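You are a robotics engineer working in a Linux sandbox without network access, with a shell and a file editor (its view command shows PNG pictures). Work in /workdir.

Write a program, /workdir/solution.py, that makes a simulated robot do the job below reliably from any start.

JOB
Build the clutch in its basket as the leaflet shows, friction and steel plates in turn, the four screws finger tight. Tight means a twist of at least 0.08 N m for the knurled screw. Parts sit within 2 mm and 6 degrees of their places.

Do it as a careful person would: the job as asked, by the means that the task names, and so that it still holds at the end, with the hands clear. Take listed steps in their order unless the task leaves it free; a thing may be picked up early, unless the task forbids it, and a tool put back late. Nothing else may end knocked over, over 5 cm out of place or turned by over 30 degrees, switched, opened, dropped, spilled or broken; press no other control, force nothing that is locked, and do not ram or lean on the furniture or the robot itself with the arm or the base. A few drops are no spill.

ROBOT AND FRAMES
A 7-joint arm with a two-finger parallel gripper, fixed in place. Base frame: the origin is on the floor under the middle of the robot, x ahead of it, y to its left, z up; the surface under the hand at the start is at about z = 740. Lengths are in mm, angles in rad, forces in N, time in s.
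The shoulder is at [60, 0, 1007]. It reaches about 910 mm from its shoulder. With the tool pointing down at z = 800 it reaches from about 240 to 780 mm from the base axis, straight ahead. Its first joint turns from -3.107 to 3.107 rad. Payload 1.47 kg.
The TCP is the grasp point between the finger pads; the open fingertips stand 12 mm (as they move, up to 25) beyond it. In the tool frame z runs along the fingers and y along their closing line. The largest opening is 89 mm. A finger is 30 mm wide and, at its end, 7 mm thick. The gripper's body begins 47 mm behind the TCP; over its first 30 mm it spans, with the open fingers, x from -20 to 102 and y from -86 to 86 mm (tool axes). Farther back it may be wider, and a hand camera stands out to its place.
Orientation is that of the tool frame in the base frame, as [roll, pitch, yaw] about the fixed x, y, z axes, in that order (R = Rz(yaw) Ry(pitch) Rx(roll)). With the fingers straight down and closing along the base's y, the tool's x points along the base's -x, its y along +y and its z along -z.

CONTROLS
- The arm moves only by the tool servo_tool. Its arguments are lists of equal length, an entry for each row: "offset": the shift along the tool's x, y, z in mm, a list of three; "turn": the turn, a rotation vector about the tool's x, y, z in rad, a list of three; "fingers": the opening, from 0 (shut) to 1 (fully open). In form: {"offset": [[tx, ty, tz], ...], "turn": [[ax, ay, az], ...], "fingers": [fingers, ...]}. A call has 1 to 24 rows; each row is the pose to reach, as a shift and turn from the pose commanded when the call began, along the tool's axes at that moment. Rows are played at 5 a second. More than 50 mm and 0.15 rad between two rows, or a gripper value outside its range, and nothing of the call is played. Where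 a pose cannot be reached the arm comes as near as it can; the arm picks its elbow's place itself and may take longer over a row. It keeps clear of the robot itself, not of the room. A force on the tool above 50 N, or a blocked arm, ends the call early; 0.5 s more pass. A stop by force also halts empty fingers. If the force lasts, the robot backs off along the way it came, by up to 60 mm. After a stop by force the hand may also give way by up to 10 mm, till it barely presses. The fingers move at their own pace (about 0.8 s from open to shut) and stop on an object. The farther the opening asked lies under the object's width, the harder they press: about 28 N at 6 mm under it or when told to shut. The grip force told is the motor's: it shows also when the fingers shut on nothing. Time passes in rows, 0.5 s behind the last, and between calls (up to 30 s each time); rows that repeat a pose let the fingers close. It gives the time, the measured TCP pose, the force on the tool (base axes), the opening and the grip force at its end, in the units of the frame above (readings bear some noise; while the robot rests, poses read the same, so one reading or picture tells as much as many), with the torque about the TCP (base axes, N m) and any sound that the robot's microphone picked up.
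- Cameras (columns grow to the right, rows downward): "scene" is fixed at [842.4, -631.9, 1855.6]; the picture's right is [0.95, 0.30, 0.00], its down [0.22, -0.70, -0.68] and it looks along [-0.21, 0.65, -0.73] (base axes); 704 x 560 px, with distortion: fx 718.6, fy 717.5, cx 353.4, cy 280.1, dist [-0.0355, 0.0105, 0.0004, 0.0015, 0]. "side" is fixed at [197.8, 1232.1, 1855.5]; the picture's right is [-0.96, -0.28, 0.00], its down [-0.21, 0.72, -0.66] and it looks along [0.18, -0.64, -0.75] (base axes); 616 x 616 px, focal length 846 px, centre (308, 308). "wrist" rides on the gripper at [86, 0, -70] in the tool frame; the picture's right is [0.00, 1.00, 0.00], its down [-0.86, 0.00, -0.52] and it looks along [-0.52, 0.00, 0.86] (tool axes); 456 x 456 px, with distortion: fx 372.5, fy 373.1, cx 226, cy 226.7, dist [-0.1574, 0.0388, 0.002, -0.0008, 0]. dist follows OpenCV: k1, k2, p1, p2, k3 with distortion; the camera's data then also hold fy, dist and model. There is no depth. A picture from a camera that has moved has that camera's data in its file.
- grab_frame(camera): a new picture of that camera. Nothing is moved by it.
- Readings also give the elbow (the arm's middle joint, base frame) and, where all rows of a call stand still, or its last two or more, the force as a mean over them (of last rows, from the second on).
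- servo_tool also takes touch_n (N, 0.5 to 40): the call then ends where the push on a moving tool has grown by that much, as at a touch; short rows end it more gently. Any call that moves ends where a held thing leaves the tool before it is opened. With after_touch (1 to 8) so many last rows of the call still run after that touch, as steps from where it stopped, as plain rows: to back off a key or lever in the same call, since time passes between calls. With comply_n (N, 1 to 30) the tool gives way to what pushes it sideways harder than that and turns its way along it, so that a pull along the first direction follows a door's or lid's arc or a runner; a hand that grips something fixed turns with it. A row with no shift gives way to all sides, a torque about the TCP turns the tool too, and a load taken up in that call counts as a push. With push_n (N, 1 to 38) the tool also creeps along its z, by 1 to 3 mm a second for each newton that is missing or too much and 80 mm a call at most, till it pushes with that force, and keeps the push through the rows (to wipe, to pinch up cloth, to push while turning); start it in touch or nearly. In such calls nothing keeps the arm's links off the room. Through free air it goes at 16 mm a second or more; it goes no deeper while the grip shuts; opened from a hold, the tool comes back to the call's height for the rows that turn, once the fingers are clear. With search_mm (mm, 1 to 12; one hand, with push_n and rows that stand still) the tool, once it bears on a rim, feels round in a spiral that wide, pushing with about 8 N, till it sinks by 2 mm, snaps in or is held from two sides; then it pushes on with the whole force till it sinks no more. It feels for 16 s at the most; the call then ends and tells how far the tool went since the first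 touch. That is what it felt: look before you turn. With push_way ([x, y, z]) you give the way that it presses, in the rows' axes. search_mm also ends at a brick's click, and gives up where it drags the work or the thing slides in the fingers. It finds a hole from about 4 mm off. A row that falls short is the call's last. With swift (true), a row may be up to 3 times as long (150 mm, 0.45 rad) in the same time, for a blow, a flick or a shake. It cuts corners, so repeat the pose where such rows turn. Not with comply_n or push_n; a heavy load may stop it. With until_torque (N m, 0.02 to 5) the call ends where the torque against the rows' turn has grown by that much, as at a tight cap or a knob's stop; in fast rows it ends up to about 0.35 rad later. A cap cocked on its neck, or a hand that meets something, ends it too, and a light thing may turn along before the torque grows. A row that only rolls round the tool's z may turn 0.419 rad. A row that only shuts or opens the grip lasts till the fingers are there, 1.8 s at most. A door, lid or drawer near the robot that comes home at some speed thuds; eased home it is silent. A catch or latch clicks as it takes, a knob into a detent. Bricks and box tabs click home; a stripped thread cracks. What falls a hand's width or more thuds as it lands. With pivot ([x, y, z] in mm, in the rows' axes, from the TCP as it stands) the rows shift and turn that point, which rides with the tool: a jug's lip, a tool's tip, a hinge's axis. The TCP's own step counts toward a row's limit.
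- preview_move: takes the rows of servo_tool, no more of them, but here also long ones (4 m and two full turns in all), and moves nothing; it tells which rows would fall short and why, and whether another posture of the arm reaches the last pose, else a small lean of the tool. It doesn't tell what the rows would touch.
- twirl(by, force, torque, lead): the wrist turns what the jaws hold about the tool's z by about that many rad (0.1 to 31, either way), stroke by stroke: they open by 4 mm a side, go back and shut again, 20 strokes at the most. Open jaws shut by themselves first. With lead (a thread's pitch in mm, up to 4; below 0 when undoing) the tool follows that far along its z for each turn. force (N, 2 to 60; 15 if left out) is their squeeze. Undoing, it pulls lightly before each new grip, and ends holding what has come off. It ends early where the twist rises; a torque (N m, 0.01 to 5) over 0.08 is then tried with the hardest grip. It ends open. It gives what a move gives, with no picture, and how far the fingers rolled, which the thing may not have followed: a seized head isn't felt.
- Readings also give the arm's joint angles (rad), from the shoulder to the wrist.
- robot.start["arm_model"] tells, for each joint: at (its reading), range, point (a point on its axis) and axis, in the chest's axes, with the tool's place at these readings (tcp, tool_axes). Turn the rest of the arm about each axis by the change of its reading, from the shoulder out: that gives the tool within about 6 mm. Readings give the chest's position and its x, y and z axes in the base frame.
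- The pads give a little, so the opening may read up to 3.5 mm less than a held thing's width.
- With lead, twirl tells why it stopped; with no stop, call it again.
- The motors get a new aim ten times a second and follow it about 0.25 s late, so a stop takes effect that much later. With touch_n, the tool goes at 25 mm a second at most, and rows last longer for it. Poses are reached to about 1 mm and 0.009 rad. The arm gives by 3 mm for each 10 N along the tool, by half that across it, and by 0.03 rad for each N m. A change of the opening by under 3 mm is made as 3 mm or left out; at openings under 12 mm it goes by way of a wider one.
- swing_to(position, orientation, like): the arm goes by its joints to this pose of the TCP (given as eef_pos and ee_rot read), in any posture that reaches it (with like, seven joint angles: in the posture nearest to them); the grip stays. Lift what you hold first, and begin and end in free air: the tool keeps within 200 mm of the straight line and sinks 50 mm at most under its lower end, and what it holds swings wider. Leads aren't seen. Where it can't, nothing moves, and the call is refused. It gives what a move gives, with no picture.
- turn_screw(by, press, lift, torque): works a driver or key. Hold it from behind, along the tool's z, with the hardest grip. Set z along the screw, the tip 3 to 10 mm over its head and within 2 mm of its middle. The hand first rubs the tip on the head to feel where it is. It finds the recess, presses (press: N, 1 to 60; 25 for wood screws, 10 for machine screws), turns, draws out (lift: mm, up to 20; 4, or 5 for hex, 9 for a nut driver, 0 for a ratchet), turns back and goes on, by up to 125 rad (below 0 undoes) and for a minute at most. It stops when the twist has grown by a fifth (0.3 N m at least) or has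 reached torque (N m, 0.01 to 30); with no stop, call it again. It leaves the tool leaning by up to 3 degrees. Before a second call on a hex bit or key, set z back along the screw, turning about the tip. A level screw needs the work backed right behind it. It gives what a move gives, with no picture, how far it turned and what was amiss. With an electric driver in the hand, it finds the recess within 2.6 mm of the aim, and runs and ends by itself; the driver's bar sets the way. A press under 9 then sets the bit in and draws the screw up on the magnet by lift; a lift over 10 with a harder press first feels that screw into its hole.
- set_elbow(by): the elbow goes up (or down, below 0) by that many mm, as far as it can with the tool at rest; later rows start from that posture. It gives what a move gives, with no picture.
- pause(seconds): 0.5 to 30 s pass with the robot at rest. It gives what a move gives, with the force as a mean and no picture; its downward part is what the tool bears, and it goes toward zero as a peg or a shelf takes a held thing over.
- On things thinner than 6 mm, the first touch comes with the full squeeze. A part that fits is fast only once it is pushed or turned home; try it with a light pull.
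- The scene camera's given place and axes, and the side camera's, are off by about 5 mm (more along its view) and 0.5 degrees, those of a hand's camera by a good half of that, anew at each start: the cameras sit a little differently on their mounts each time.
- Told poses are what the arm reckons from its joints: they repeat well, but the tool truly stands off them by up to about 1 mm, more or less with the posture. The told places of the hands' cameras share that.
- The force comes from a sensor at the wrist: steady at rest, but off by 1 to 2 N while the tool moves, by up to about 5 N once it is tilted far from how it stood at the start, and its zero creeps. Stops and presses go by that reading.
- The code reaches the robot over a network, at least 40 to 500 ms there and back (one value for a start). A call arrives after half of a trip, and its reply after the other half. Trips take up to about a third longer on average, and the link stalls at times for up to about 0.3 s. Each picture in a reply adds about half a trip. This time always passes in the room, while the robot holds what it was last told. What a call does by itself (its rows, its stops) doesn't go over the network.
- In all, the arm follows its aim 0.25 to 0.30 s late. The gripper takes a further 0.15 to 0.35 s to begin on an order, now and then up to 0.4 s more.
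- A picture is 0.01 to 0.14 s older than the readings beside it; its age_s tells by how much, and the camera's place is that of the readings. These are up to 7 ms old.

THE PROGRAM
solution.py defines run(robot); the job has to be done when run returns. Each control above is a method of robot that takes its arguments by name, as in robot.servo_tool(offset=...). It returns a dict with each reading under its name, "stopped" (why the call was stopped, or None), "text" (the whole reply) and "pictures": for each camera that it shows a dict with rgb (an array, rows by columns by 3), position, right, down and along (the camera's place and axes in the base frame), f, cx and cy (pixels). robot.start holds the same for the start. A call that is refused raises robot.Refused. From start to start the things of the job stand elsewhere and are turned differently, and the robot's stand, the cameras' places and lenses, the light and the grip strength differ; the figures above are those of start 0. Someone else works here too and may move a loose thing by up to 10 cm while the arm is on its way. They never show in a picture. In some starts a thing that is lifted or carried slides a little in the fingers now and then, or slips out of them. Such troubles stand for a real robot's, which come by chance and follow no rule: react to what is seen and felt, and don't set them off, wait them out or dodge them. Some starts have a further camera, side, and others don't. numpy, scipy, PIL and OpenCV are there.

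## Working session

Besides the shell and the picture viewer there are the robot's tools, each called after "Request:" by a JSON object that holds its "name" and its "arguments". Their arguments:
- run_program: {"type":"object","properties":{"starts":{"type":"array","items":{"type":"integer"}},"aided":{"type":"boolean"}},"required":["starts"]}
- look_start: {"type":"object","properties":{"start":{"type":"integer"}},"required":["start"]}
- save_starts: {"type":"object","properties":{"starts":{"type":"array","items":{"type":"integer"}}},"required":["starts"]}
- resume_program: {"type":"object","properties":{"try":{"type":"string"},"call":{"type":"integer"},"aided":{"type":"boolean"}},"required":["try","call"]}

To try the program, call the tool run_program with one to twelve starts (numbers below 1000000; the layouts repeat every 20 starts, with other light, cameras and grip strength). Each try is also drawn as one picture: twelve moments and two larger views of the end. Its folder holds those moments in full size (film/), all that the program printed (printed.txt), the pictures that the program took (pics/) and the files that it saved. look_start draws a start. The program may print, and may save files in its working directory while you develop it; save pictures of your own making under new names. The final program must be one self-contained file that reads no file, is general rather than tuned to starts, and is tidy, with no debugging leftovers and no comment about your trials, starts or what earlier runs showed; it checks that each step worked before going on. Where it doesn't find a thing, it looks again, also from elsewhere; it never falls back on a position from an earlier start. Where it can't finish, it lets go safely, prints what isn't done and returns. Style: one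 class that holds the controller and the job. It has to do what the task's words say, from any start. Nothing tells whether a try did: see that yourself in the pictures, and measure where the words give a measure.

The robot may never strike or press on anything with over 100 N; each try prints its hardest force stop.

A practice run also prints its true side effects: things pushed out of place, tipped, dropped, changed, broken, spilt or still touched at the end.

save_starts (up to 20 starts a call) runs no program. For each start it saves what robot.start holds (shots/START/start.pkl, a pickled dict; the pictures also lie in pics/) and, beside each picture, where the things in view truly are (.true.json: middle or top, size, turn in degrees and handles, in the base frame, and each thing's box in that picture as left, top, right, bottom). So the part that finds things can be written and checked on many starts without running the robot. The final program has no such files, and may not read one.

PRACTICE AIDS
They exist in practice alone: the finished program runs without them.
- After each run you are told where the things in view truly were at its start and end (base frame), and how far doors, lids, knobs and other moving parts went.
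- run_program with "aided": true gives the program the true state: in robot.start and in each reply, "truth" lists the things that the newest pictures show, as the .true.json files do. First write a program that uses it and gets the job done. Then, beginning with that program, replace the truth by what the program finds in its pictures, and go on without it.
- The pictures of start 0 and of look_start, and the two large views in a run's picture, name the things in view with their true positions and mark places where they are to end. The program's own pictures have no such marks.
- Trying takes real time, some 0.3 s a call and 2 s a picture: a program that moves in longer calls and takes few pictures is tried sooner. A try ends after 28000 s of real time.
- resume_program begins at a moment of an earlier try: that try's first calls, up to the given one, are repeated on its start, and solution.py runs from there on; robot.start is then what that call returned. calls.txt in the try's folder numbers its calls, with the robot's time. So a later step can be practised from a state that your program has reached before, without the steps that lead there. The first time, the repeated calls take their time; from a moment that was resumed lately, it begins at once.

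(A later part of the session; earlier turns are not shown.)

```bash
cd /workdir && cat src/g_rods.py; cat dev/lab.py
```

```text
# ---------------------------------------------------------------- springs, screws and the pin
# A rod is a stack of drums (from, to, radius) about its axis, which points up once it is built in.

def rod_kind(drums, colour, extra=(), coiled=False):
    """Edge points and body points (x, y, z, side area, end area) in axes whose x faces the camera."""
    edges, body = list(extra), []
    for low, high, radius in drums:
        edges += [arc(radius, z, int(3.5 * radius)) for z in (low, high)]
        edges += [segment((0, y, low), (0, y, high), int((high - low) / 1.8) + 1) for y in (radius, -radius)]
        across = (np.arange(int(radius)) + 0.5) / int(radius) * 2 * radius - radius
        along = segment((0, 0, low), (0, 0, high), int((high - low) / 2) + 1)[:, 2]
        cell = 2 * radius / len(across)
        body += [(0, y, z, cell * (high - low) / len(along), 0) for y in across for z in along]
        body += [(x, y, z, 0, cell ** 2) for x in across for y in across for z in (low, high)
                 if np.hypot(x, y) < radius]
    kind = Thing(drums=np.array(drums, float), colour=colour, coiled=coiled,
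                 edges=np.vstack(edges), body=np.array(body), slants=np.linspace(-1, 1, 81))
    weights = [rod_weights(kind, slant) for slant in kind.slants]
    kind.edge_weights, kind.body_weights = (np.array(w) for w in zip(*weights))
    return kind


def hidden(points, drums, sight):
    """Which points lie behind one of the drums, as seen along sight (which has no y)."""
    x, y, z = points[:, :1], points[:, 1:2], points[:, 2:3]
    width = np.sqrt(np.maximum((drums[:, 2] - 0.15) ** 2 - y * y, 0))
    ends = np.sort([(drums[:, 0] + 0.1 - z) / sight[2], (drums[:, 1] - 0.1 - z) / sight[2]], axis=0)
    enter = np.maximum(np.maximum((-width - x) / sight[0], ends[0]), 0)
    return np.minimum((width - x) / sight[0], ends[1]) > enter + 0.05


def rod_weights(kind, slant):
    """Seen length of each edge point and seen area of each body point; slant is the cosine to the axis."""
    sight = np.array([np.sqrt(1.0001 - slant ** 2), 0, slant + 1e-4])
    length = np.linalg.norm(np.cross(kind.edges[:, 3:], sight), axis=1)
    side_line = abs(kind.edges[:, 5]) > 0.9
    edges = length * ~hidden(kind.edges, kind.drums, sight).any(1)
    edges *= np.where(side_line, 1.0, 0.4 + 0.6 * np.maximum(abs(slant), abs(kind.edges[:, 4])))
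    if kind.coiled:
        edges *= ramp(abs(slant), 0.5, 0.85)
    x, z = kind.body[:, 0], kind.body[:, 2]
    own = np.argmax((kind.drums[:, 0] <= z[:, None]) & (z[:, None] <= kind.drums[:, 1])
                    & (np.hypot(x, kind.body[:, 1])[:, None] < kind.drums[:, 2]), axis=1)
    covered = hidden(kind.body, kind.drums, sight) & (own[:, None] != np.arange(len(kind.drums)))
    outer_half = x * slant * (z - kind.drums[own, :2].mean(1)) <= 0
    area = kind.body[:, 3] * sight[0] + kind.body[:, 4] * abs(slant) * outer_half
    return edges, area * ~covered.any(1)


ROD = {
    "spring": rod_kind([(-14.5, 14.5, 8.3)], "steel", coiled=True, extra=[arc(6.2, z, 22) for z in (-14.5, 14.5)]),
    "screw": rod_kind([(-10.5, 0.5, 2.45), (0.5, 10.5, 8.1)], "brass", extra=[arc(2.3, 10.5, 10)]),
    "pin": rod_kind([(-23, -7, 4), (-7, -4, 11), (-4, 23, 4.8)], "steel"),
}


def rod_in_view(kind, view, places, axes):
    """For several poses of a rod: its edges and body in the base frame, with their weights."""
    sight = unit(view.eye - places)
    slant = (sight * axes).sum(1)
    side = unit(np.cross(axes, sight + [1e-5, 2e-5, 0]))
    frames = np.stack([np.cross(side, axes), side, axes], 1)
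    row = np.rint((slant + 1) * 40).astype(int)
    edges = np.concatenate([kind.edges[:, :3] @ frames + places[:, None], kind.edges[:, 3:] @ frames], 2)
    return edges, kind.edge_weights[row], kind.body[:, :3] @ frames + places[:, None], kind.body_weights[row]


def rod_score(kind, views, places, axes):
    """How much of the pictures each pose explains, and the most that it could."""
    score, full = 0.0, 0.0
    for view in views:
        edges, lengths, body, areas = rod_in_view(kind, view, places, axes)
        pixels = project(view, body)
        seen = sample(view.seen, pixels)
        lengths = lengths * sample(view.seen, project(view, edges[..., :3]))
        score = score + (lengths * (agreement(view, edges) - EDGE_COST)).sum(1)
        score = score + AREA_WORTH * (areas * seen * (sample(getattr(view, kind.colour), pixels) - 0.4)).sum(1)
        full = full + (1 - EDGE_COST) * lengths.sum(1) + AREA_WORTH * 0.6 * (areas * seen).sum(1)
    return score, np.maximum(full, 30)


EDGE_COST, AREA_WORTH = 0.2, 0.3


def rod_directions(kind):
    rings = [(0, 24), (15, 24), (35, 16), (62, 8), (90, 1)]
    if not kind.coiled:
        rings += [(-rise, count) for rise, count in rings[1:]]
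    return np.array([np.cos(rad(rise)) * heading(2 * np.pi * k / count) + np.sin(rad(rise)) * UP
                     for rise, count in rings for k in range(count // 2 if kind.coiled and not rise else count)])


def underside(kind, axes):
    """How far a rod reaches below its middle."""
    rise = np.asarray(axes)[..., 2:]
    level = np.sqrt(np.maximum(1 - rise ** 2, 0))
    return np.max([kind.drums[:, 2] * level - kind.drums[:, end] * rise for end in (0, 1)], axis=(0, -1))


def scan_rod(kind, views, near, within, axes, floor):
    """For each direction, the place within a box about near where the rod fits best, and its score."""
    spans = [np.arange(-size, size + 0.1, 1.0) for size in within]
    places = near + np.stack(np.meshgrid(*spans), -1).reshape(-1, 3)
    scores = np.zeros((len(axes), len(places)), np.float32)
    for view in views:
        middle, cells = project(view, near), project(view, places)
        half = int(25 * view.pinhole[0, 0] / np.linalg.norm(near - view.eye) * 1.2)
        reach_px = int(abs(cells - middle).max()) + 2
        corner = np.rint(middle).astype(int) - reach_px - half
        colour = (getattr(view, kind.colour) - 0.4) * view.seen * AREA_WORTH
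        maps = cv2.warpAffine(np.dstack([blur(view.field, 0.8), colour]), np.c_[np.eye(2), -corner],
                              (2 * (reach_px + half) + 1,) * 2)
        edges, lengths, body, areas = rod_in_view(kind, view, np.tile(near, (len(axes), 1)), axes)
        pixels, normal = in_picture(view, edges)
        spots = np.rint(np.concatenate([pixels, project(view, body)], 1) - middle + half).astype(int).clip(0, 2 * half)
        values = np.zeros(spots.shape[:2] + (3,), np.float32)
        values[:, :len(kind.edges), :2] = lengths[..., None] * doubled(normal)
        values[:, len(kind.edges):, 2] = areas
        for i in range(len(axes)):
            template = np.zeros((2 * half + 1, 2 * half + 1, 3), np.float32)
            np.add.at(template, (spots[i, :, 1], spots[i, :, 0]), values[i])
            answer = cv2.matchTemplate(maps, template, cv2.TM_CCORR)
            scores[i] += sample(answer, cells - corner - half) - 0.5 * EDGE_COST * lengths[i].sum()
    scores[places[:, 2] - underside(kind, axes)[:, None] < floor - 3] = -np.inf
    return places[scores.argmax(1)], scores.max(1)


def climb(score, state, steps, rounds=9, tries=60):
    """Random search for the best state, in narrowing steps."""
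    random = np.random.default_rng(0)
    for _ in range(rounds):
        states = state + steps * np.vstack([np.zeros(len(state)), random.normal(size=(tries, len(state)))])
        order = np.argsort(-score(states))
        states = np.array([states[order[0]], states[order[:6]].mean(0)])
        state, steps = states[score(states).argmax()], steps * 0.75
    return state


def rod_axes(axis):
    """Axes with z along a rod and y level."""
    side = unit(np.cross(UP, axis)) if abs(axis[2]) < 0.9999 else np.array([0.0, 1.0, 0.0])
    return np.column_stack([np.cross(side, axis), side, axis])


def rod_at(name, views, place, axis):
    score, full = rod_score(ROD[name], views, place[None], axis[None])
    return Thing(name=name, place=place, axes=rod_axes(axis), score=score[0], match=score[0] / full[0])


def refine_rod(name, views, place, axis, turn=0.12, rise=0.6):
    state = climb(lambda s: rod_score(ROD[name], views, s[:, :3], unit(s[:, 3:]))[0], np.r_[place, axis],
                  np.r_[0.6, 0.6, rise, [turn] * 3])
    return rod_at(name, views, state[:3], unit(state[3:]))


def coil_match(views, states):
    """How well the wire of a spring shows, for states of place, axis and turn about the axis."""
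    turns = np.arange(0, 7.01, 1 / 20)
    height = np.interp(turns, [0, 1, 6, 7], [-13.9, -11.7, 11.7, 13.9])[:, None]
    axis = unit(states[:, None, 3:6])
    first = unit(np.cross(axis, UP))
    angle = (2 * np.pi * turns + states[:, 6:])[..., None]
    outward = np.cos(angle) * first + np.sin(angle) * np.cross(axis, first)
    wire = states[:, None, :3] + 7.3 * outward + height * axis
    along, total = unit(np.gradient(wire, axis=1)), 0.0
    for view in views:
        sight = unit(view.eye - wire)
        across = unit(np.cross(along, sight))
        weight = ramp((outward * sight).sum(-1), -0.6, -0.2)
        shown = sum(agreement(view, np.concatenate([wire + side * across, along], -1)) for side in (1.1, -1.1)) / 2
        total = total + (weight * shown).sum(1) / weight.sum(1)
    return total / len(views)


def refine_coil(views, rod):
    """A spring seen from the side gives its slope away only by its wire."""
    level = unit(rod.axes[:, 2] * [1, 1, 0])
    states = np.array([climb(lambda s: coil_match(views, s), np.r_[rod.place, unit(level + rise * UP), turn],
                             np.array([0.5, 0.5, 0.7, 0.04, 0.04, 0.1, 0.5]), 7, 36)
                       for rise in (-0.3, 0, 0.3, rod.axes[2, 2]) for turn in np.arange(4) * np.pi / 2])
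    best = states[coil_match(views, states).argmax()]
    return rod_at("spring", views, best[:3], unit(best[3:6]))


def fit_rod(views, names, near, floor, within=(9, 9, 18)):
    """The kind and pose of rod that explain the pictures best around a place."""
    fits = []
    for name in names:
        axes = rod_directions(ROD[name])
        places, scores = scan_rod(ROD[name], views, near, within, axes, floor)
        for _ in range(3):
            best = scores.argmax()
            fits.append(refine_rod(name, views, places[best], axes[best]))
            scores[axes @ axes[best] > np.cos(rad(25))] = -np.inf
    rod = max(fits, key=lambda fit: fit.score)
    if ROD[rod.name].coiled and abs(rod.axes[2, 2]) < 0.8:
        rod = refine_coil(views, rod)
    axis = rod.axes[:, 2]
    if abs(axis[2]) > np.cos(rad(7)):
        return refine_rod(rod.name, views, rod.place, UP * np.sign(axis[2]), turn=0)
    return rod_at(rod.name, views, rod.place, unit(axis * [1, 1, 0])) if abs(axis[2]) < 0.07 else rod


def beside(view, solids):
    """1 in the pixels that these solids leave free."""
    mask = np.zeros((SIDE, SIDE), np.uint8)
    for points in solids:
        cv2.fillConvexPoly(mask, cv2.convexHull(project(view, points).round().clip(-2000, 2000).astype(np.int32)), 1)
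    return 1 - grow(mask, 3)


def blank_out(view, solids):
    """A copy of a view in which these solids have lost their colour."""
    kept = beside(view, solids)
    return Thing(**{**vars(view), "steel": view.steel * kept, "brass": view.brass * kept})


def mask_out(view, solids):
    """A copy of a view in which these solids hide what lies behind them."""
    kept = beside(view, solids)
    return Thing(**{**vars(view), "seen": view.seen * kept, "field": view.field * kept[..., None]})


def spot_rods(views, chart, table, colour, allowed):
    """Places where the pictures agree on a lump of this colour and of a rod's size."""
    x, y = local_grid(chart, 27, 0)
    sectors = [((abs(np.hypot(x, y) - 23) < 3) & (abs(wrap(np.arctan2(y, x) - side, np.pi)) < 0.25)).astype(np.float32)
               for side in np.arange(8) * np.pi / 8]
    heights, lumps = table + np.array([7, 15, 23, 31, 41]), []
    for z in heights:
        share = mosaic(views, colour, chart, z)
        around_it = np.max([cv2.filter2D(share, -1, sector / sector.sum()) for sector in sectors], axis=0)
        lumps.append(band_mean(share, chart, 0, 7) - 0.5 * around_it)
    level = np.argmax(lumps, axis=0)
    return [Thing(name=colour, place=np.r_[place, heights[level[cell_of(chart, place)]]], match=value)
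            for place, value in peaks_of(np.max(lumps, axis=0) * allowed, chart, 0.3, 24, 10)]


# ---------------------------------------------------------------- second looks

def refit_level(view, part):
    """A part as one picture shows it, if it has kept its height and its attitude."""
    if part.name in FLAT:
        return fit_flat([view], part.name, part.place, part.axes, lean=1e4, height=30, spin=1e3, stages=(4, 2, 1.5))
    axis = part.axes[:, 2]
    score = lambda places: rod_score(ROD[part.name], [view], places, np.tile(axis, (len(places), 1)))[0]
    return rod_at(part.name, [view], climb(score, part.place, np.array([1.2, 1.2, 0])), axis)


def refit_held(view, part, sags):
    """A part in the fingers, which may have swung between their faces or slid along one of the sags."""
    if part.name in FLAT:
        fits = [fit_flat([view], part.name, part.place + view.tool @ [x, 0, z], part.axes,
                         lean=15, height=0.4, stages=(5, 3, 1.5, 1.5)) for x in (0, -3, 3) for z in (0, -3, 3, -6, 6)]
        return max(fits, key=lambda fit: fit.match - 0.01 * np.linalg.norm(fit.place - part.place))
    hinge, axis = view.tool[:, 1], part.axes[:, 2]
    across = unit(np.cross(hinge, part.place - view.eye))

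    def pose(states):
        shift, side, swing = np.split(states, 3, axis=-1)
        return part.place + shift * across + side * hinge, np.cos(swing) * axis + np.sin(swing) * np.cross(hinge, axis)

    def score(states):
        doubt = abs(states[:, 0]) + (states[:, 1] / 0.4) ** 2 + 18 * np.minimum(abs(states[:, 2]) / 0.1, 1)
        return rod_score(ROD[part.name], [view], *pose(states))[0] - doubt

    states = np.array([(shift, 0, swing) for shift in np.arange(-8, 8.1, 0.5) for swing in np.arange(-6, 7) * 0.1])
    state = states[score(states).argmax()]
    state = climb(score, state, np.array([0.4, 0.2, 0.05 * (state[2] != 0)]))
    found = rod_at(part.name, [view], *pose(state))
    found.axes = turned(hinge * state[2]) @ part.axes
    sag = max(sags, key=lambda way: state[0] * way @ across)
    if abs(state[0]) > 1 and np.sign(state[0]) * sag @ across > 0.4:
        found.place = found.place + state[0] * (sag / (sag @ across) - across)
    return found
import glob,pickle,time,sys,os
exec(''.join(open(f).read() for f in sorted(glob.glob('/workdir/src/*.py'))))
np.set_printoptions(precision=2,suppress=True,linewidth=170)
E0=np.array([0.4,1.95,1.21,-0.53,0.06,8.98])
def tile(out,nc,name='o',sc=1):
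    out=[np.clip(o if o.ndim==3 else np.dstack([o*255]*3),0,255).astype(np.uint8) for o in out]
    h=max(o.shape[0] for o in out); w=max(o.shape[1] for o in out); out=[np.pad(o,((0,h-o.shape[0]),(0,w-o.shape[1]),(0,0))) for o in out]
    while len(out)%nc: out.append(out[0]*0)
    im=np.vstack([np.hstack(out[i:i+nc]) for i in range(0,len(out),nc)])[...,::-1]
    cv2.imwrite('/workdir/v/%s.png'%name,im if sc==1 else cv2.resize(im,None,fx=sc,fy=sc,interpolation=cv2.INTER_AREA if sc<1 else cv2.INTER_CUBIC))
def pk(f): return pickle.load(open(f,'rb'))
def crop(v,X,mm=60,px=180,im=None,pts=None,cols=None):
    im=v.rgb if im is None else im; u=project(v,X); s=px/(mm*v.pinhole[0,0]/((X-v.eye)@v.axes[:,2]))
    M=np.array([[s,0,px/2-s*u[0]],[0,s,px/2-s*u[1]]]); o=cv2.warpAffine(im.astype(np.float32),M,(px,px),flags=cv2.INTER_CUBIC)
    o=np.clip(o if o.ndim==3 else np.dstack([o*255]*3),0,255).astype(np.uint8).copy()
    if pts is not None:
        for q in project(v,pts)@M[:,:2].T+M[:,2]: cv2.circle(o,(int(q[0]*8),int(q[1]*8)),5,(0,255,0),-1,cv2.LINE_AA,3)
    return o
def label(o,t): cv2.putText(o,t,(2,11),0,.4,(255,255,255),1,cv2.LINE_AA); return o
def pfit(views,mod,x,ks=(3,2,2,1.5,1.5),quiet=False):
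    names=list(x); v=np.array([x[k] for k in names],float); v0=v.copy()
    for k in ks:
        hits=[edge_hits(c,mod(Thing(**dict(zip(names,v)))),k) for c in views]
        res=lambda v:np.r_[edge_misses(views,mod(Thing(**dict(zip(names,v)))),hits),(v-v0)*.03]
        v=least_squares(res,v,loss='cauchy',f_scale=.4,max_nfev=8).x
    x=dict(zip(names,v)); r=res(v)
    if not quiet: print({k:round(float(a),2) for k,a in x.items()},'med',np.median(np.abs(r[r!=0])).round(2))
    return Thing(**x)
def old(f): P=pk('/workdir/runs/'+f+'.pkl'); return make_view(P,P.get('gap',88.8),E0)
def load(s,cache=True):
    f=sorted(glob.glob(f'/workdir/runs/*_start{s}/all.pkl'))[-1]; D=Thing(**pk(f)); mk=lambda k,m:make_view(D.pics[k],D.pics[k]['gap'],m)
    if cache and os.path.exists(f+'.cal'): D.basket,D.mount,D.q,D.grey=pk(f+'.cal')
    else:
        o=mk('over',np.zeros(6)); D.grey=table_grey(o); paint(o,D.grey)
        D.basket,D.mount,D.q=calibrate([mk(k,np.zeros(6)) for k in D.pics if k.startswith('cal')],spot_basket(o,740)[0]); pickle.dump((D.basket,D.mount,D.q,D.grey),open(f+'.cal','wb'))
    class L(dict):
        def __missing__(s,k): v=mk(k,D.mount); paint(v,D.grey); s[k]=v; return v
    D.v=L(); D.grid=[D.v[k] for k in D.pics if k.startswith('grid')]; D.table=D.basket[2]
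    return D

def rodcrop(v,r,mm=56,px=150):
    e,w,_,_=rod_in_view(ROD[r.name],v,r.place[None],r.axis[None]); o=crop(v,r.place,mm,px,im=np.sqrt(v.rgb/255)*270)
    u=project(v,r.place); s=px/(mm*v.pinhole[0,0]/((r.place-v.eye)@v.axes[:,2]))
    for q in (project(v,e[0,w[0]>.05,:3])-u)*s+px/2: cv2.circle(o,(int(q[0]*8),int(q[1]*8)),4,(0,255,0),-1,cv2.LINE_8,3)
    return o
def taxis(t):
    y,k=rad(t['yaw']-90),rad(t['tilt']); return np.sin(k)*heading(y)+np.cos(k)*UP

import json
from PIL import Image
class Run:
    def __init__(s,name):
        s.dir=glob.glob('/workdir/runs/'+name+'*')[0]; D=pk(s.dir+'/dev.pkl'); s.meta=D['views']; s.points=D['points']; s.files=dict(zip(sorted(s.meta,reverse=True),sorted([f[:-5] for f in glob.glob(s.dir+'/pics/*_wrist.json')],key=lambda f:-int(f.split('/')[-1].split('_')[0]))))
    def pic(s,n):
        f=s.files[n]; return dict(json.load(open(f+'.json')),rgb=np.array(Image.open(f+'.png').convert('RGB')))
    def view(s,n,mount=None):
        m=s.meta[n]; v=make_view(s.pic(n),m['gap'],m['mount'] if mount is None else mount); paint(v,m['grey']); v.n=n; return v
    def state(s,n=None):
        k=max(c for c in s.points if n is None or c<=n); return Thing(**pickle.loads(s.points[k]))
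    def by(s,who): return [n for n,m in s.meta.items() if who in m['who']]
```

```bash
cd /workdir && awk '/== screw/{f=1} f' runs/028_start43/log.txt | grep -v "reg \|REFUSED" | cut -c1-190 | sed -n 1,120p
```

```text
 808 == screw 16 clock 1142 real 1273
 817 fit screw [646.1 231.3 757.3] [0. 0. 1.] 0.7 
 817    plan final grip -0.50 w16.2 [ 0.   0.  27.5] | pick yaw -6 tilt 0 lift 0.0 m 1.00 | put yaw -3 tilt 0 lift 0.0 m 1.00
 821    last look [0.62 0.16 0.  ] 0.83
 830    picked -0.5 16.0 16.2 [0.7, 0.6, -0.3] 19.9 
 836    hold [-0.16  0.11 -0.14] [-0.  0. -0.] 0.6 16.0
 845    put 2.4 [0.4  0.28 2.44] [0.1, -0.1, 2.9] 
 855    NOT SEATED [-0.32  0.78  2.01] 0.84 1.0
 855 == screw 16 clock 1210 real 1359
 864 fit screw [613.8 361.8 834.7] [0. 0. 1.] 0.56 
 870    inspect [-0.25  0.06  0.43] 0.91 1.0
 870 == fasten 17 clock 1230 real 1377
 879    at screw -0.1
 898 ! servo_tool stopped in row 16: the torque grew by the amount asked; the commanded pose is now the measured one
 898    ran down 6 15.7 [-0.07, 0.09, -0.09] [2.1, 0.6, -0.5] stopped in row 16: the torque grew by the amount asked; the commanded pose is now the measured one
 913    at screw -0.5
 914    twirl the twist at the wrist rose to the torque asked for xes: [[1.0, 0.0, 0.0], [0.0, 1.0, 0.0], [0.0, 0.0, 1.0]] fingers rolled: 0.017 strokes: 2 stopped: the twist at the wrist ro
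 927    NOT SEATED [0.16 0.49 1.79] 0.92 1.0
 927 == fasten 17 clock 1358 real 1734
 938    at screw -0.2
 939 ! servo_tool stopped in row 4: the torque grew by the amount asked; the commanded pose is now the measured one
 939    ran down 0 16.0 [-0.08, 0.06, 0.0] [1.0, 1.4, -0.3] stopped in row 4: the torque grew by the amount asked; the commanded pose is now the measured one
 953    at screw 0.2
 954    twirl the twist at the wrist rose to the torque asked for xes: [[1.0, 0.0, 0.0], [0.0, 1.0, 0.0], [0.0, 0.0, 1.0]] fingers rolled: 0.175 strokes: 2 stopped: the twist at the wrist ro
 967    inspect [-0.4   0.36  0.94] 0.66 1.0
 967 == screw 17 clock 1426 real 1842
 976 fit screw [572.4 130.7 749.6] [ 0.  0. -1.] 0.66 
 976    plan REST grip -0.12 w4.9 [-16.7   0.   24.8] | pick yaw -30 tilt 70 lift 0.0 m 0.89 | put yaw -28 tilt -10 lift 0.0 m 0.95
 981    last look [ 2.51 -0.77  0.  ] 0.81
 990    picked -0.5 4.8 4.9 [0.2, 0.8, -2.4] 21.7 
 992 ! servo_tool stopped in row 2: the held thing left the tool; the commanded pose is now the measured one
 996    hold [-0.  0.  0.] [-0. -0. -0.] 0.0 0.0
 996    LOST at [572.22 128.97 776.25]
 997 look about [572.22 128.97 776.25]
1009   flat [] 
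  lumps [('s', 627, 311, 769, 0.49), ('s', 536, 323, 779, 0.47), ('s', 586, 296, 779, 0.45), ('s', 557, 304, 779, 0.42), ('s', 472, 56, 745, 0.41), ('s', 523, 353, 753, 0.37), ('s', 412, 123
1018 fit screw [574.5 130.5 749.7] [ 0.  0. -1.] 0.65 
1018 == screw 17 clock 1504 real 1916
1027 fit screw [574.6 130.9 750.7] [ 0.  0. -1.] 0.66 
1027    plan REST grip -0.12 w4.9 [-16.7   0.   24.8] | pick yaw -30 tilt 70 lift 0.0 m 0.89 | put yaw 57 tilt -10 lift 0.0 m 0.93
1034    last look [ 2.11 -1.    0.  ] 0.8
1043    picked 0.2 4.8 4.9 [0.1, 0.3, -2.0] 21.4 
1049 NO ROUTE [557.7 133.7 851.4] [479.59 277.1  782.99]
1051    hold [-0.63  0.05 -0.67] [-0.  0. -0.] 0.45 4.8
1063 == screw 17 clock 1575 real 1987
1076 fit screw [597.8 448.6 757.9] [ 0.75 -0.66 -0.09] 0.62 
1076    plan REST grip -0.12 w4.9 [16.7  0.  24.8] | pick yaw -83 tilt 15 lift 0.0 m -0.06 | put yaw 0 tilt 10 lift 0.0 m 1.00
1081    last look [-0.57 -0.25  0.  ] 0.68
1088    picked -0.3 4.8 4.9 [0.1, 0.5, -0.3] 21.4 
1095    hold [ 0.33 -0.34  0.24] [-0.  0. -0.] 0.62 4.8
1099    put 0.2 [0.55 0.83 0.22] [0.8, 0.5, -0.8] 
1102 == screw 17 clock 1636 real 2039
1112 fit screw [482.2 255.5 747.4] [0.82 0.57 0.  ] 0.55 
1112    plan final grip -1.35 w16.2 [-11.5   0.   23.5] | pick yaw 3 tilt 0 lift 0.0 m 1.00 | put yaw -53 tilt 90 lift 0.0 m 0.72
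1117    last look [0.53 0.23 0.  ] 0.65
1125    picked -0.0 16.3 16.2 [0.5, 0.7, -0.4] 19.2 
1131 NO ROUTE [449.9 235.6 848.7] [564.93 394.15 863.77]
1133    hold [-0.1   0.13 -0.1 ] [-0.  0. -0.] 0.62 16.3
1143 == screw 17 clock 1687 real 2087
1152 fit screw [546.5  97.2 749.9] [ 0.  0. -1.] 0.61 
1152    plan REST grip -0.12 w4.9 [-16.7   0.   24.8] | pick yaw 34 tilt 70 lift 0.0 m 0.88 | put yaw 0 tilt -10 lift 0.0 m 0.97
1156    last look [0.41 1.87 0.  ] 0.8
1164    picked 0.3 4.8 4.9 [2.0, 0.4, -2.1] 21.5 
1171 NO ROUTE [482.5  76.1 901.5] [431.15 257.17 786.63]
1173    hold [-0.21  0.07 -0.22] [-0. -0.  0.] 0.36 4.8
1181 == screw 17 clock 1747 real 2146
1191 fit screw [574.7 130.9 750. ] [ 0.  0. -1.] 0.64 
1191    plan REST grip -0.12 w4.9 [-16.7   0.   24.8] | pick yaw -30 tilt 70 lift 0.0 m 0.89 | put yaw 28 tilt -10 lift 0.0 m 0.95
1198    last look [ 2.1 -0.5  0. ] 0.81
1205    picked 0.3 4.8 4.9 [-0.4, 0.7, -2.5] 21.4 
1212 NO ROUTE [557.8 132.9 900.6] [422.96 264.11 782.99]
1214    hold [-0.43  0.04 -0.46] [-0.  0. -0.] 0.47 4.8
1224 == screw 17 clock 1819 real 2216
1233 fit screw [482.5 254.5 747.7] [ 0.82  0.56 -0.09] 0.58 
1233    plan REST grip 0.00 w16.2 [-5.4  0.  21. ] | pick yaw 3 tilt 5 lift 0.0 m 1.00 | put yaw 0 tilt 10 lift 0.0 m 1.00
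1237    last look [-0.62  1.1   0.  ] 0.68
1246    picked -0.4 16.0 16.2 [0.3, 0.7, -0.7] 19.5 
1251    hold [-0.04 -0.06 -0.04] [-0.  0.  0.] 0.7 16.0
1257    put 2.6 [ 0.06 -0.14  2.6 ] [0.2, 0.8, -0.9] stopped in row 3: the force on the tool changed by as much a
1260    hold [-0.  0.  0.] [0. 0. 0.] 0.69 16.0
1266    put 2.5 [ 0.44 -0.09  2.54] [0.1, 0.5, -0.4] stopped in row 3: the force on the tool changed by as much a
1269    hold [0.07 0.   0.07] [-0.  0.  0.] 0.67 16.0
1275    put 2.5 [0.29 0.01 2.48] [0.3, 0.8, -0.6] stopped in row 3: the force on the tool changed by as much a
1278 == screw 17 clock 1890 real 2290
1288 fit screw [480.4 255.9 747.1] [ 0.87  0.48 -0.07] 0.55 
1288    plan REST grip 0.00 w16.2 [-5.4  0.  21. ] | pick yaw -2 tilt 6 lift 0.0 m 1.00 | put yaw 0 tilt 10 lift 0.0 m 1.00
1293    last look [0.09 0.01 0.  ] 0.67
1300    picked -0.3 16.3 16.2 [0.2, 0.9, -0.7] 18.9 
1305    hold [ 0.15 -0.32  0.15] [-0. -0.  0.] 0.72 16.3
1310    put 1.5 [0.04 0.52 1.46] [-0.5, 0.3, 1.7] 
1313 == screw 17 clock 1939 real 2338
1325 fit screw [481.2 256.4 747. ] [ 0.86  0.5  -0.07] 0.56 
1325    plan REST grip 0.00 w16.2 [-5.4  0.  21. ] | pick yaw -1 tilt 6 lift 0.0 m 1.00 | put yaw 0 tilt 10 lift 0.0 m 1.00
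1329    last look [-0.18  0.13 -0.  ] 0.66
1336    picked -1.2 16.3 16.2 [0.2, 0.7, -0.6] 18.8 
1341    hold [-0.27 -0.34 -0.27] [-0. -0.  0.] 0.7 16.3
1347    put 1.1 [-0.14  0.52  1.13] [0.0, 0.5, -0.3] stopped in row 2: the force on the tool changed by as much a
1350 == screw 17 clock 1991 real 2386
1360 fit screw [481.1 256.6 747.3] [0.85 0.53 0.  ] 0.55 
1360    plan final grip -1.35 w16.2 [-11.5   0.   23.5] | pick yaw 0 tilt 0 lift 0.0 m 1.00 | put yaw -83 tilt 90 lift 0.0 m 0.70
1365    last look [-0.1   0.87  0.  ] 0.65
1373    picked 0.0 15.2 16.2 [0.8, 2.2, 1.5] 16.5 
1383    hold [-0.   -0.26  1.88] [ 0. -0. -0.] 0.76 15.2
1393    put 5.0 [-0.08  0.77  4.97] [-1.3, 0.5, -1.7] stopped in row 3: the force on the tool changed by as much a
1394 ! servo_tool stopped in row 2: the held thing left the tool; the commanded pose is now the measured one
1394    searched 0.5 [-3.18  3.77  0.47] stopped in row 2: the held thing left the tool; the commanded pose is now the measured one
1406    inspect [0.16 0.25 0.14] 0.86 1.0
1406 == fasten 18 clock 2064 real 2503
1416    at screw -0.1
1435 ! servo_tool stopped in row 16: the torque grew by the amount asked; the commanded pose is now the measured one
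1435    ran down 6 15.7 [-0.08, 0.0, -0.04] [-1.0, 1.1, -0.2] stopped in row 16: the torque grew by the amount asked; the commanded pose is now the measured one
1448    at screw 0.3
1449    twirl None 9, 140.0, 1188.1] chest position: [-0.2, 0.1, 1006.9] chest axes: [[1.0, 0.0, 0.0], [0.0, 1.0, 0.0], [0.0, 0.0, 1.0]] fingers rolled: 0.803 strokes: 2
1451 == fasten 18 clock 2177 real 2861
1461    at screw 0.3
1462 ! servo_tool stopped in row 4: the torque grew by the amount asked; the commanded pose is now the measured one
1462    ran down 0 15.7 [-0.08, -0.02, -0.04] [0.1, 0.5, -0.6] stopped in row 4: the torque grew by the amount asked; the commanded pose is now the measured one
1472    at screw 0.2
1473    twirl the twist at the wrist rose to the torque asked for xes: [[1.0, 0.0, 0.0], [0.0, 1.0, 0.0], [0.0, 0.0, 1.0]] fingers rolled: 0.349 strokes: 2 stopped: the twist at the wrist ro
1484    inspect [-0.08 -0.21 -0.13] 0.94 1.0
```

```bash
cd /workdir && cat src/c_view.py src/d_edges.py
```

```text
def hand_boxes(gap):
    """The gripper as boxes (x, y and z ranges) in the tool frame, the finger plates first."""
    g, tip = gap / 2, tip_length(gap)
    half = [(-15, 15, g, g + 7, tip - 42, tip),
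            (-8, 8, g + 7, g + 12.5, tip - 42, tip - 13),
            (-13, 13, g, g + 19, tip - 55, tip - 37),
            (-13, 13, 0, g + 34, tip - 72, tip - 49),
            (-20, 20, 0, g + 42, -90, -50),
            (-38, 38, 0, 52, -150, -95),
            (20, 108, 0, 16, -104, -62),
            (-58, -20, 0, 24, -124, -83)]
    return np.array([box for x0, x1, y0, y1, z0, z1 in half
                     for box in ((x0, x1, y0, y1, z0, z1), (x0, x1, -y1, -y0, z0, z1))], float)


# ---------------------------------------------------------------- pictures

def make_view(picture, gap, mount):
    """A wrist picture without its distortion, with the told pose of the tool that took it."""
    focal, middle = picture["f"], (SIDE - 1) / 2
    lens = np.array([[focal, 0, picture["cx"]], [0, picture.get("fy", focal), picture["cy"]], [0, 0, 1]])
    pinhole = np.array([[focal, 0, middle], [0, focal, middle], [0, 0, 1]])
    u, v = cv2.initUndistortRectifyMap(lens, np.array(picture.get("dist", [0.0] * 5), float), None,
                                       pinhole, (SIDE, SIDE), cv2.CV_32FC1)
    raw = np.asarray(picture["rgb"], np.float32)
    rgb = cv2.remap(raw, u, v, cv2.INTER_CUBIC, borderMode=cv2.BORDER_REPLICATE).clip(0, 255)
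    left, _, right = np.linalg.svd(np.column_stack([picture["right"], picture["down"], picture["along"]]))
    tool = left @ right @ CAMERA_AXES.T
    view = Thing(rgb=rgb, tone=np.sqrt(blur(rgb, 0.6) + 10), pinhole=pinhole, tool=tool,
                 place=np.array(picture["position"], float) - tool @ CAMERA_AT)
    set_mount(view, mount)
    hand = np.zeros((SIDE, SIDE), np.uint8)
    for box in hand_boxes(gap)[:8]:
        corners = np.stack(np.meshgrid(box[:2], box[2:4], box[4:]), -1).reshape(-1, 3)
        outline = cv2.convexHull(project(view, view.place + corners @ tool.T).round().astype(np.int32))
        cv2.fillConvexPoly(hand, outline, 1)
    inside = (u > 1) & (v > 1) & (u < raw.shape[1] - 2) & (v < raw.shape[0] - 2)
    view.seen = (inside & (grow(hand, 3) == 0)).astype(np.float32)
    view.field = edge_field(view.tone) * view.seen[..., None]
    return view


def set_mount(view, mount):
    """Places the camera by its measured shift (mm) and turn (mrad) on the gripper."""
    view.eye = view.place + view.tool @ (CAMERA_AT + mount[:3])
    view.axes = view.tool @ turned(mount[3:] / 1000) @ CAMERA_AXES


def blur(image, sigma):
    return cv2.GaussianBlur(image, (0, 0), sigma)


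def disc(radius):
    span = np.arange(-int(radius), int(radius) + 1)
    return (np.hypot(span[:, None], span) <= radius + 0.01).astype(np.uint8)


def grow(image, radius):
    return cv2.dilate(image, disc(radius))


def shrink(image, radius):
    return cv2.erode(image, disc(radius))


def ramp(value, low, high):
    return np.clip((value - low) / (high - low), 0, 1)


def project(view, points):
    local = (np.asarray(points, float) - view.eye) @ view.axes
    return local[..., :2] / np.maximum(local[..., 2:], 5.0) * view.pinhole[0, 0] + view.pinhole[:2, 2]


def rays(view, pixels):
    flat = (np.asarray(pixels, float) - view.pinhole[:2, 2]) / view.pinhole[0, 0]
    return unit(flat @ view.axes[:, :2].T + view.axes[:, 2])


def sample(image, pixels):
    flat = np.asarray(pixels, np.float32).reshape(-1, 2)
    padded = np.resize(flat, (-(-len(flat) // 256), 256, 2))
    values = cv2.remap(image, padded, None, cv2.INTER_LINEAR).reshape(-1, *image.shape[2:])
    return values[:len(flat)].reshape(np.shape(pixels)[:-1] + image.shape[2:])


def make_chart(centre, half, step):
    """A square grid in the base's x (columns) and y (rows)."""
    count = 2 * int(half / step) + 1
    return Thing(corner=np.array(centre[:2], float) - (count - 1) / 2 * step, step=step, size=(count, count))


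def chart_points(chart):
    return chart.corner + chart.step * np.stack(np.meshgrid(*map(np.arange, chart.size)), -1)


def chart_cells(chart, points):
    return (np.asarray(points)[..., :2] - chart.corner) / chart.step


def cell_of(chart, points):
    """Row and column of the chart's cell nearest to each point."""
    cells = np.rint(chart_cells(chart, points)).astype(int).clip(0, chart.size[0] - 1)
    return cells[..., 1], cells[..., 0]


def flatten(view, image, chart, z):
    """The picture as it would be if all it shows lay at height z."""
    corner = np.r_[chart.corner, z] - view.eye
    warp = view.pinhole @ view.axes.T @ np.array([[chart.step, 0, 0], [0, chart.step, 0], corner]).T
    return cv2.warpPerspective(image, warp, chart.size, flags=cv2.INTER_LINEAR | cv2.WARP_INVERSE_MAP)


def mosaic(views, name, chart, z):
    """Mean over the views of one of their maps, laid on the level z; 0 where nothing is seen."""
    total = sum(flatten(v, getattr(v, name) * v.seen, chart, z) for v in views)
    return total / np.maximum(sum(flatten(v, v.seen, chart, z) for v in views), 0.5)


# ---------------------------------------------------------------- outlines
# An outline is an array of edge points with their directions: x, y, z, dx, dy, dz.

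def arc(radius, z, count=48, middle=0.0, span=2 * np.pi):
    a = middle + ((np.arange(count) + 0.5) / count - 0.5) * span
    return np.column_stack([radius * np.cos(a), radius * np.sin(a), z + 0 * a, -np.sin(a), np.cos(a), 0 * a])


def segment(start, end, count):
    start, end = np.array(start, float), np.array(end, float)
    share = (np.arange(count)[:, None] + 0.5) / count
    return np.hstack([start + share * (end - start), np.tile(unit(end - start), (count, 1))])


def rectangle(half_x, half_y, z, spacing):
    corners = [(half_x, half_y, z), (-half_x, half_y, z), (-half_x, -half_y, z), (half_x, -half_y, z)]
    return np.vstack([segment(a, b, int(np.ceil(np.linalg.norm(np.subtract(a, b)) / spacing)))
                      for a, b in zip(corners, corners[1:] + corners[:1])])


def moved(outline, shift=(0, 0, 0), yaw=0.0):
    return carried(outline, shift, about_z(yaw))


def carried(outline, place, axes):
    """An outline at a pose, or at each of several."""
    turn = np.swapaxes(axes, -1, -2)
    return np.concatenate([outline[:, :3] @ turn + np.asarray(place)[..., None, :], outline[:, 3:] @ turn], -1)


def around(outline, count, first=0.0):
    return np.vstack([moved(outline, yaw=first + 2 * np.pi * k / count) for k in range(count)])


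def toothed(root, tip, width, z, count):
    """A rim of radius root with teeth that reach to radius tip, the first along x."""
    pitch = 2 * np.pi / count
    flanks = [segment((np.sqrt(root ** 2 - y * y), y, z), (np.sqrt(tip ** 2 - y * y), y, z), 2)
              for y in (width / 2, -width / 2)]
    between = arc(root, z, 4, pitch / 2, pitch - (width + 2) / root)
    return around(np.vstack([arc(tip, z, 3, 0, (width - 1) / tip), between] + flanks), count)


def edge_field(tone):
    """Doubled edge directions, of length near 1 on clear edges and near 0 on plain faces."""
    gx, gy = cv2.Sobel(tone, -1, 1, 0, scale=0.125), cv2.Sobel(tone, -1, 0, 1, scale=0.125)
    field = np.dstack([(gx * gx - gy * gy).sum(2), (2 * gx * gy).sum(2)])
    return field / (np.linalg.norm(field, axis=2, keepdims=True) + 0.06)


def in_picture(view, outline):
    """Pixels and image normals of an outline."""
    pixels = project(view, outline[..., :3])
    along = unit(project(view, outline[..., :3] + 0.1 * outline[..., 3:]) - pixels)
    return pixels, along[..., ::-1] * [1, -1]


def doubled(normal):
    return np.stack([normal[..., 0] ** 2 - normal[..., 1] ** 2, 2 * normal[..., 0] * normal[..., 1]], -1)


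def agreement(view, outline, shift=0.0):
    """For each point, how well the picture has an edge of the right direction there (-1 to 1)."""
    pixels, normal = in_picture(view, outline)
    return (sample(view.field, pixels + shift) * doubled(normal)).sum(-1)


def match(views, outline):
    """Mean agreement of the outline's visible points."""
    seen = sum(sample(v.seen, project(v, outline[..., :3])).sum(-1) for v in views)
    return sum(agreement(v, outline).sum(-1) for v in views) / np.maximum(seen, 0.6 * outline.shape[-2])


def best_shift(view, outline, pixels):
    span = np.arange(-pixels, pixels + 1)
    shifts = np.stack(np.meshgrid(span, span), -1).reshape(-1, 1, 2)
    return shifts[agreement(view, outline, shifts).sum(1).argmax(), 0]


def edge_hits(view, outline, within, shift=0.0):
    """The strongest edge across each outline point: its pixel, normal and weight."""
    pixels, normal = in_picture(view, outline)
    pixels, steps = pixels + shift, np.arange(-within - 1, within + 1.01, 0.5)
    line = pixels[:, None] + steps[:, None] * normal[:, None]
    profile = sum(sample(view.tone, line + side * normal[:, None, ::-1] * [1, -1]) for side in (-1, 0, 1)) / 3
    slope, steps = np.linalg.norm(profile[:, 2:] - profile[:, :-2], axis=2), steps[1:-1]
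    peaks = (slope[:, 1:-1] > slope[:, :-2]) & (slope[:, 1:-1] >= slope[:, 2:])
    merit = peaks * slope[:, 1:-1] * np.exp(-0.5 * (steps[1:-1] / within) ** 2)
    best, rows = merit.argmax(1) + 1, np.arange(len(pixels))
    before, top, after = (slope[rows, best + k] for k in (-1, 0, 1))
    offset = steps[best] + 0.25 * (before - after) / np.minimum(before - 2 * top + after, -1e-6)
    good = (merit.max(1) > 0.25) & (sample(view.seen, pixels) >= 0.99)
    return pixels + (good * offset)[:, None] * normal, normal, np.sqrt(good * np.minimum(top, 1.5))


def edge_misses(views, outline, hits):
    return np.concatenate([((project(v, outline[:, :3]) - pixels) * normal).sum(1) * weight
                           for v, (pixels, normal, weight) in zip(views, hits)])


def fit_outline(views, outline, place, axes, lean=400.0, height=0.3, spin=0.5, stages=(2.5, 1.5, 1.5)):
    """Refines an outline's pose; lean, height and spin tie it to the one given."""
    change, tie = np.zeros(6), np.array([0.02, 0.02, height, lean, lean, spin])
    posed = lambda c: carried(outline, place + c[:3], turned(c[3:]) @ axes)
    for within in stages:
        hits = [edge_hits(view, posed(change), within) for view in views]
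        change = least_squares(lambda c: np.r_[soft(edge_misses(views, posed(c), hits)), c * tie], change,
                               x_scale=[1, 1, 1, 0.02, 0.02, 0.02], max_nfev=8).x
    return Thing(place=place + change[:3], axes=turned(change[3:]) @ axes, match=match(views, posed(change)))


def soft(misses):
    """Misses as they count in a fit that heeds stray ones little."""
    return misses / (1 + (misses / 0.5) ** 2) ** 0.25


def best_yaw(views, outline, place, period, step=rad(1.5)):
    yaws = np.arange(0, period, step)
    return yaws[match(views, np.array([moved(outline, place, yaw) for yaw in yaws])).argmax()]


def ring_map(views, chart, z, radii):
    """At each cell, how well circles of these radii about it, at height z, show in the pictures."""
    field, count = 0.0, 0.0
    for view in views:
        seen = shrink(flatten(view, view.seen, chart, z), 1)
        field = field + edge_field(flatten(view, view.tone, chart, z)) * seen[..., None]
        count = count + seen
    field = field / np.maximum(count, 0.7)[..., None]
    span = np.arange(-int(max(radii) / chart.step) - 2, int(max(radii) / chart.step) + 3)
    distance, angle = np.hypot(span, span[:, None]), np.arctan2(span[:, None], span)
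    weight = sum(ramp(abs(distance - r / chart.step), 1, 0) for r in radii)
    kernels = (weight * np.cos(2 * angle) / weight.sum(), weight * np.sin(2 * angle) / weight.sum())
    return sum(cv2.filter2D(field[..., k].copy(), -1, kernels[k], borderType=cv2.BORDER_CONSTANT)
               for k in (0, 1))


def band_mean(image, chart, inner, outer):
    """Mean of a map over the ring between two radii about each cell."""
    span = np.arange(-int(outer / chart.step), int(outer / chart.step) + 1) * chart.step
    distance = np.hypot(span, span[:, None])
    kernel = ((distance >= inner) & (distance <= outer)).astype(np.float32)
    return cv2.filter2D(image, -1, kernel / kernel.sum(), borderType=cv2.BORDER_CONSTANT)


def peaks_of(score, chart, least, apart, most):
    """Places and values of the highest peaks of a map."""
    score, found = score.copy(), []
    while len(found) < most and score.max() > least:
        row, column = np.unravel_index(score.argmax(), score.shape)
        found.append((chart.corner + chart.step * np.array([column, row]), float(score[row, column])))
        cv2.circle(score, (int(column), int(row)), int(apart / chart.step), -1.0, -1)
    return found
```

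```bash
cd /workdir && grep -h -A0 "inspect\|NOT SEATED\|== \|ran down" runs/028_start43/log.txt | awk '/== screw/{f=1} f' | grep -v "== " | cut -c1-100; for s in 40 44 26 27 28; do echo $s; grep -h "inspect\|NOT SEATED\|== \|ran down" runs/028_start$s/log.txt | awk '/== screw/{f=1} f' | grep -v "== " | cut -c1-60; done
```

```text
--
 855    NOT SEATED [-0.32  0.78  2.01] 0.84 1.0
--
 870    inspect [-0.25  0.06  0.43] 0.91 1.0
--
 898    ran down 6 15.7 [-0.07, 0.09, -0.09] [2.1, 0.6, -0.5] stopped in row 16: the torque grew by 
--
 927    NOT SEATED [0.16 0.49 1.79] 0.92 1.0
--
 939    ran down 0 16.0 [-0.08, 0.06, 0.0] [1.0, 1.4, -0.3] stopped in row 4: the torque grew by the
--
 967    inspect [-0.4   0.36  0.94] 0.66 1.0
--
--
--
--
--
--
--
--
--
--
1406    inspect [0.16 0.25 0.14] 0.86 1.0
--
1435    ran down 6 15.7 [-0.08, 0.0, -0.04] [-1.0, 1.1, -0.2] stopped in row 16: the torque grew by 
--
--
1462    ran down 0 15.7 [-0.08, -0.02, -0.04] [0.1, 0.5, -0.6] stopped in row 4: the torque grew by 
--
1484    inspect [-0.08 -0.21 -0.13] 0.94 1.0
--
--
--
--
--
1663    NOT SEATED [-0.17 -0.54 -0.56] 0.45 1.0
--
1678    inspect [-0.32  0.33  0.33] 0.89 1.0
--
1708    ran down 6 15.7 [-0.03, -0.05, -0.07] [1.8, 0.3, -0.6] stopped in row 15: the torque grew by
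--
1732    inspect [-0.01  0.09 -0.26] 0.93 1.0
--
--
--
1845    inspect [-0.69  0.3   0.24] 0.91 1.0
--
1876    ran down 6 15.7 [-0.07, 0.06, -0.05] [0.7, -0.4, -0.3] stopped in row 16: the torque grew by
--
1899    NOT SEATED [ 0.11  0.08 -0.64] 0.56 1.0
--
1910    ran down 0 16.0 [-0.04, 0.07, -0.02] [1.5, -0.1, -0.5] stopped in row 4: the torque grew by 
--
1933    NOT SEATED [ 0.24 -0.06 -0.74] 0.57 1.0
--
1944    ran down 0 16.0 [-0.08, 0.06, -0.06] [0.9, -0.1, -0.4] stopped in row 4: the torque grew by 
--
1966    NOT SEATED [ 0.14 -0.09 -0.66] 0.57 1.0
40
1169    inspect [-0.36  0.71  0.24] 0.91 1.0
1201    ran down 6 15.5 [0.06, -0.11, -0.08] [-1.5, 0.3, 0.3
1221    inspect [-0.3   0.13 -0.15] 0.94 1.0
1323    inspect [-0.59  0.08  0.41] 0.82 1.0
1353    ran down 6 15.5 [0.0, -0.07, -0.05] [-2.4, -0.8, 0.7
1376    inspect [-0.59  0.16 -0.22] 0.93 1.0
1536    NOT SEATED [ 0.18  0.09 -0.23] 0.18 1.0
1551    NOT SEATED [-0.39  0.79 -0.51] 0.07 1.0
1566    NOT SEATED [ 0.45  0.4  -1.02] 0.07 1.0
1592    NOT SEATED [ 0.24  0.15 -1.46] 0.21 1.0
1607    NOT SEATED [-0.12  0.37 -0.08] 0.02 1.0
1632    NOT SEATED [ 0.01  0.45 -1.01] 0.04 1.0
44
1074    inspect [ 0.09 -0.01  0.22] 0.85 1.0
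1104    ran down 6 10.8 [-0.16, -0.02, 0.04] [0.5, 1.1, 1.8]
1131    ran down 0 3.6 [-0.16, -0.02, 0.04] [-1.8, 0.1, 5.7]
1153    ran down 0 15.6 [-0.11, -0.02, -0.07] [0.3, 1.9, 0.5
1181    inspect [ 0.11 -0.   -0.35] 0.91 1.0
1311    inspect [0.73 0.45 0.25] 0.92 1.0
1342    ran down 6 15.6 [-0.12, -0.01, 0.01] [-2.0, 1.0, 0.3
1364    inspect [-0.02 -0.12 -0.36] 0.94 1.0
1482    inspect [-0.08  0.16  0.14] 0.93 1.0
1510    ran down 6 15.6 [-0.14, -0.05, 0.03] [0.6, 2.1, 0.5]
1532    inspect [ 0.42  0.04 -0.05] 0.91 1.0
1737    inspect [ 0.22 -0.1   0.29] 0.93 1.0
1769    ran down 6 15.6 [-0.2, 0.03, 0.01] [-1.5, -0.2, 0.6]
1795    inspect [ 0.01  0.31 -0.25] 0.91 1.0
26
 976    inspect [-0.03  0.07  0.17] 0.95 1.0
1007    ran down 6 15.6 [-0.07, -0.05, -0.13] [-1.9, 0.7, -0
1029    inspect [ 0.49  0.26 -0.4 ] 0.94 1.0
1150    inspect [ 1.02 -0.28 -0.06] 0.86 1.0
1170    ran down 3 16.1 [-0.09, -0.03, -0.07] [-1.2, 0.8, -0
1201    ran down 1 15.6 [-0.04, -0.01, -0.09] [0.2, -0.2, -0
1231    ran down 1 15.6 [-0.06, -0.06, -0.13] [-0.5, 1.6, -0
1252    inspect [-0.93  0.57 -0.38] 0.95 1.0
1341    inspect [ 0.39 -0.33  0.11] 0.95 1.0
1354    ran down 1 16.1 [-0.05, -0.04, -0.09] [0.1, -0.6, -0
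1398    ran down 6 15.6 [-0.04, -0.06, -0.19] [-0.1, 0.1, -0
1423    inspect [ 0.28 -0.49 -0.27] 0.93 1.0
1469    inspect [0.04 0.26 0.56] 0.85 1.0
1496    ran down 6 15.6 [-0.09, -0.13, -0.13] [1.4, 1.0, -0.
1520    inspect [ 1.04  0.16 -0.05] 0.92 1.0
27
1020    inspect [ 0.06 -0.15  0.2 ] 0.84 1.0
1044    ran down 3 15.6 [-0.13, 0.06, -0.01] [-1.0, 1.4, -0.
1081    ran down 2 15.6 [-0.19, 0.06, -0.1] [-0.5, 2.5, -0.3
1107    inspect [ 0.27  0.12 -0.34] 0.95 1.0
1348    inspect [ 0.22 -0.08  0.44] 0.88 1.0
1378    ran down 6 10.9 [-0.16, 0.07, 0.01] [0.0, 0.4, 1.1] 
1406    ran down 0 15.6 [-0.22, 0.08, -0.09] [-1.2, 0.8, -0.
1432    inspect [ 0.51  0.15 -0.25] 0.95 1.0
1549    inspect [-0.54 -0.07  0.41] 0.91 1.0
1581    ran down 6 15.6 [-0.12, -0.03, -0.11] [2.0, 0.6, -0.
1603    inspect [ 0.07  0.14 -0.27] 0.94 1.0
1647    inspect [-0.44  0.02  0.23] 0.94 1.0
1680    ran down 6 15.6 [-0.11, -0.03, -0.08] [-0.2, -0.1, -
1700    inspect [ 0.41 -0.14 -0.23] 0.95 1.0
28
 965    inspect [ 0.41 -0.12  0.26] 0.88 1.0
 997    ran down 6 15.6 [0.12, -0.05, 0.0] [-0.4, -0.4, -0.3
1027    ran down 0 15.6 [0.09, -0.02, -0.06] [-0.1, 1.3, -0.
1047    inspect [-0.04  0.56 -0.35] 0.95 1.0
1357    inspect [0.23 0.19 0.22] 0.94 1.0
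1388    ran down 6 15.6 [0.07, -0.04, -0.09] [-2.4, 0.3, -0.
1412    inspect [ 0.21 -0.01 -0.37] 0.95 1.0
1457    inspect [0.16 0.21 0.35] 0.86 1.0
1486    ran down 6 16.0 [0.05, -0.08, -0.04] [1.3, -0.5, -0.
1508    inspect [ 0.53 -0.02 -0.18] 0.93 1.0
```

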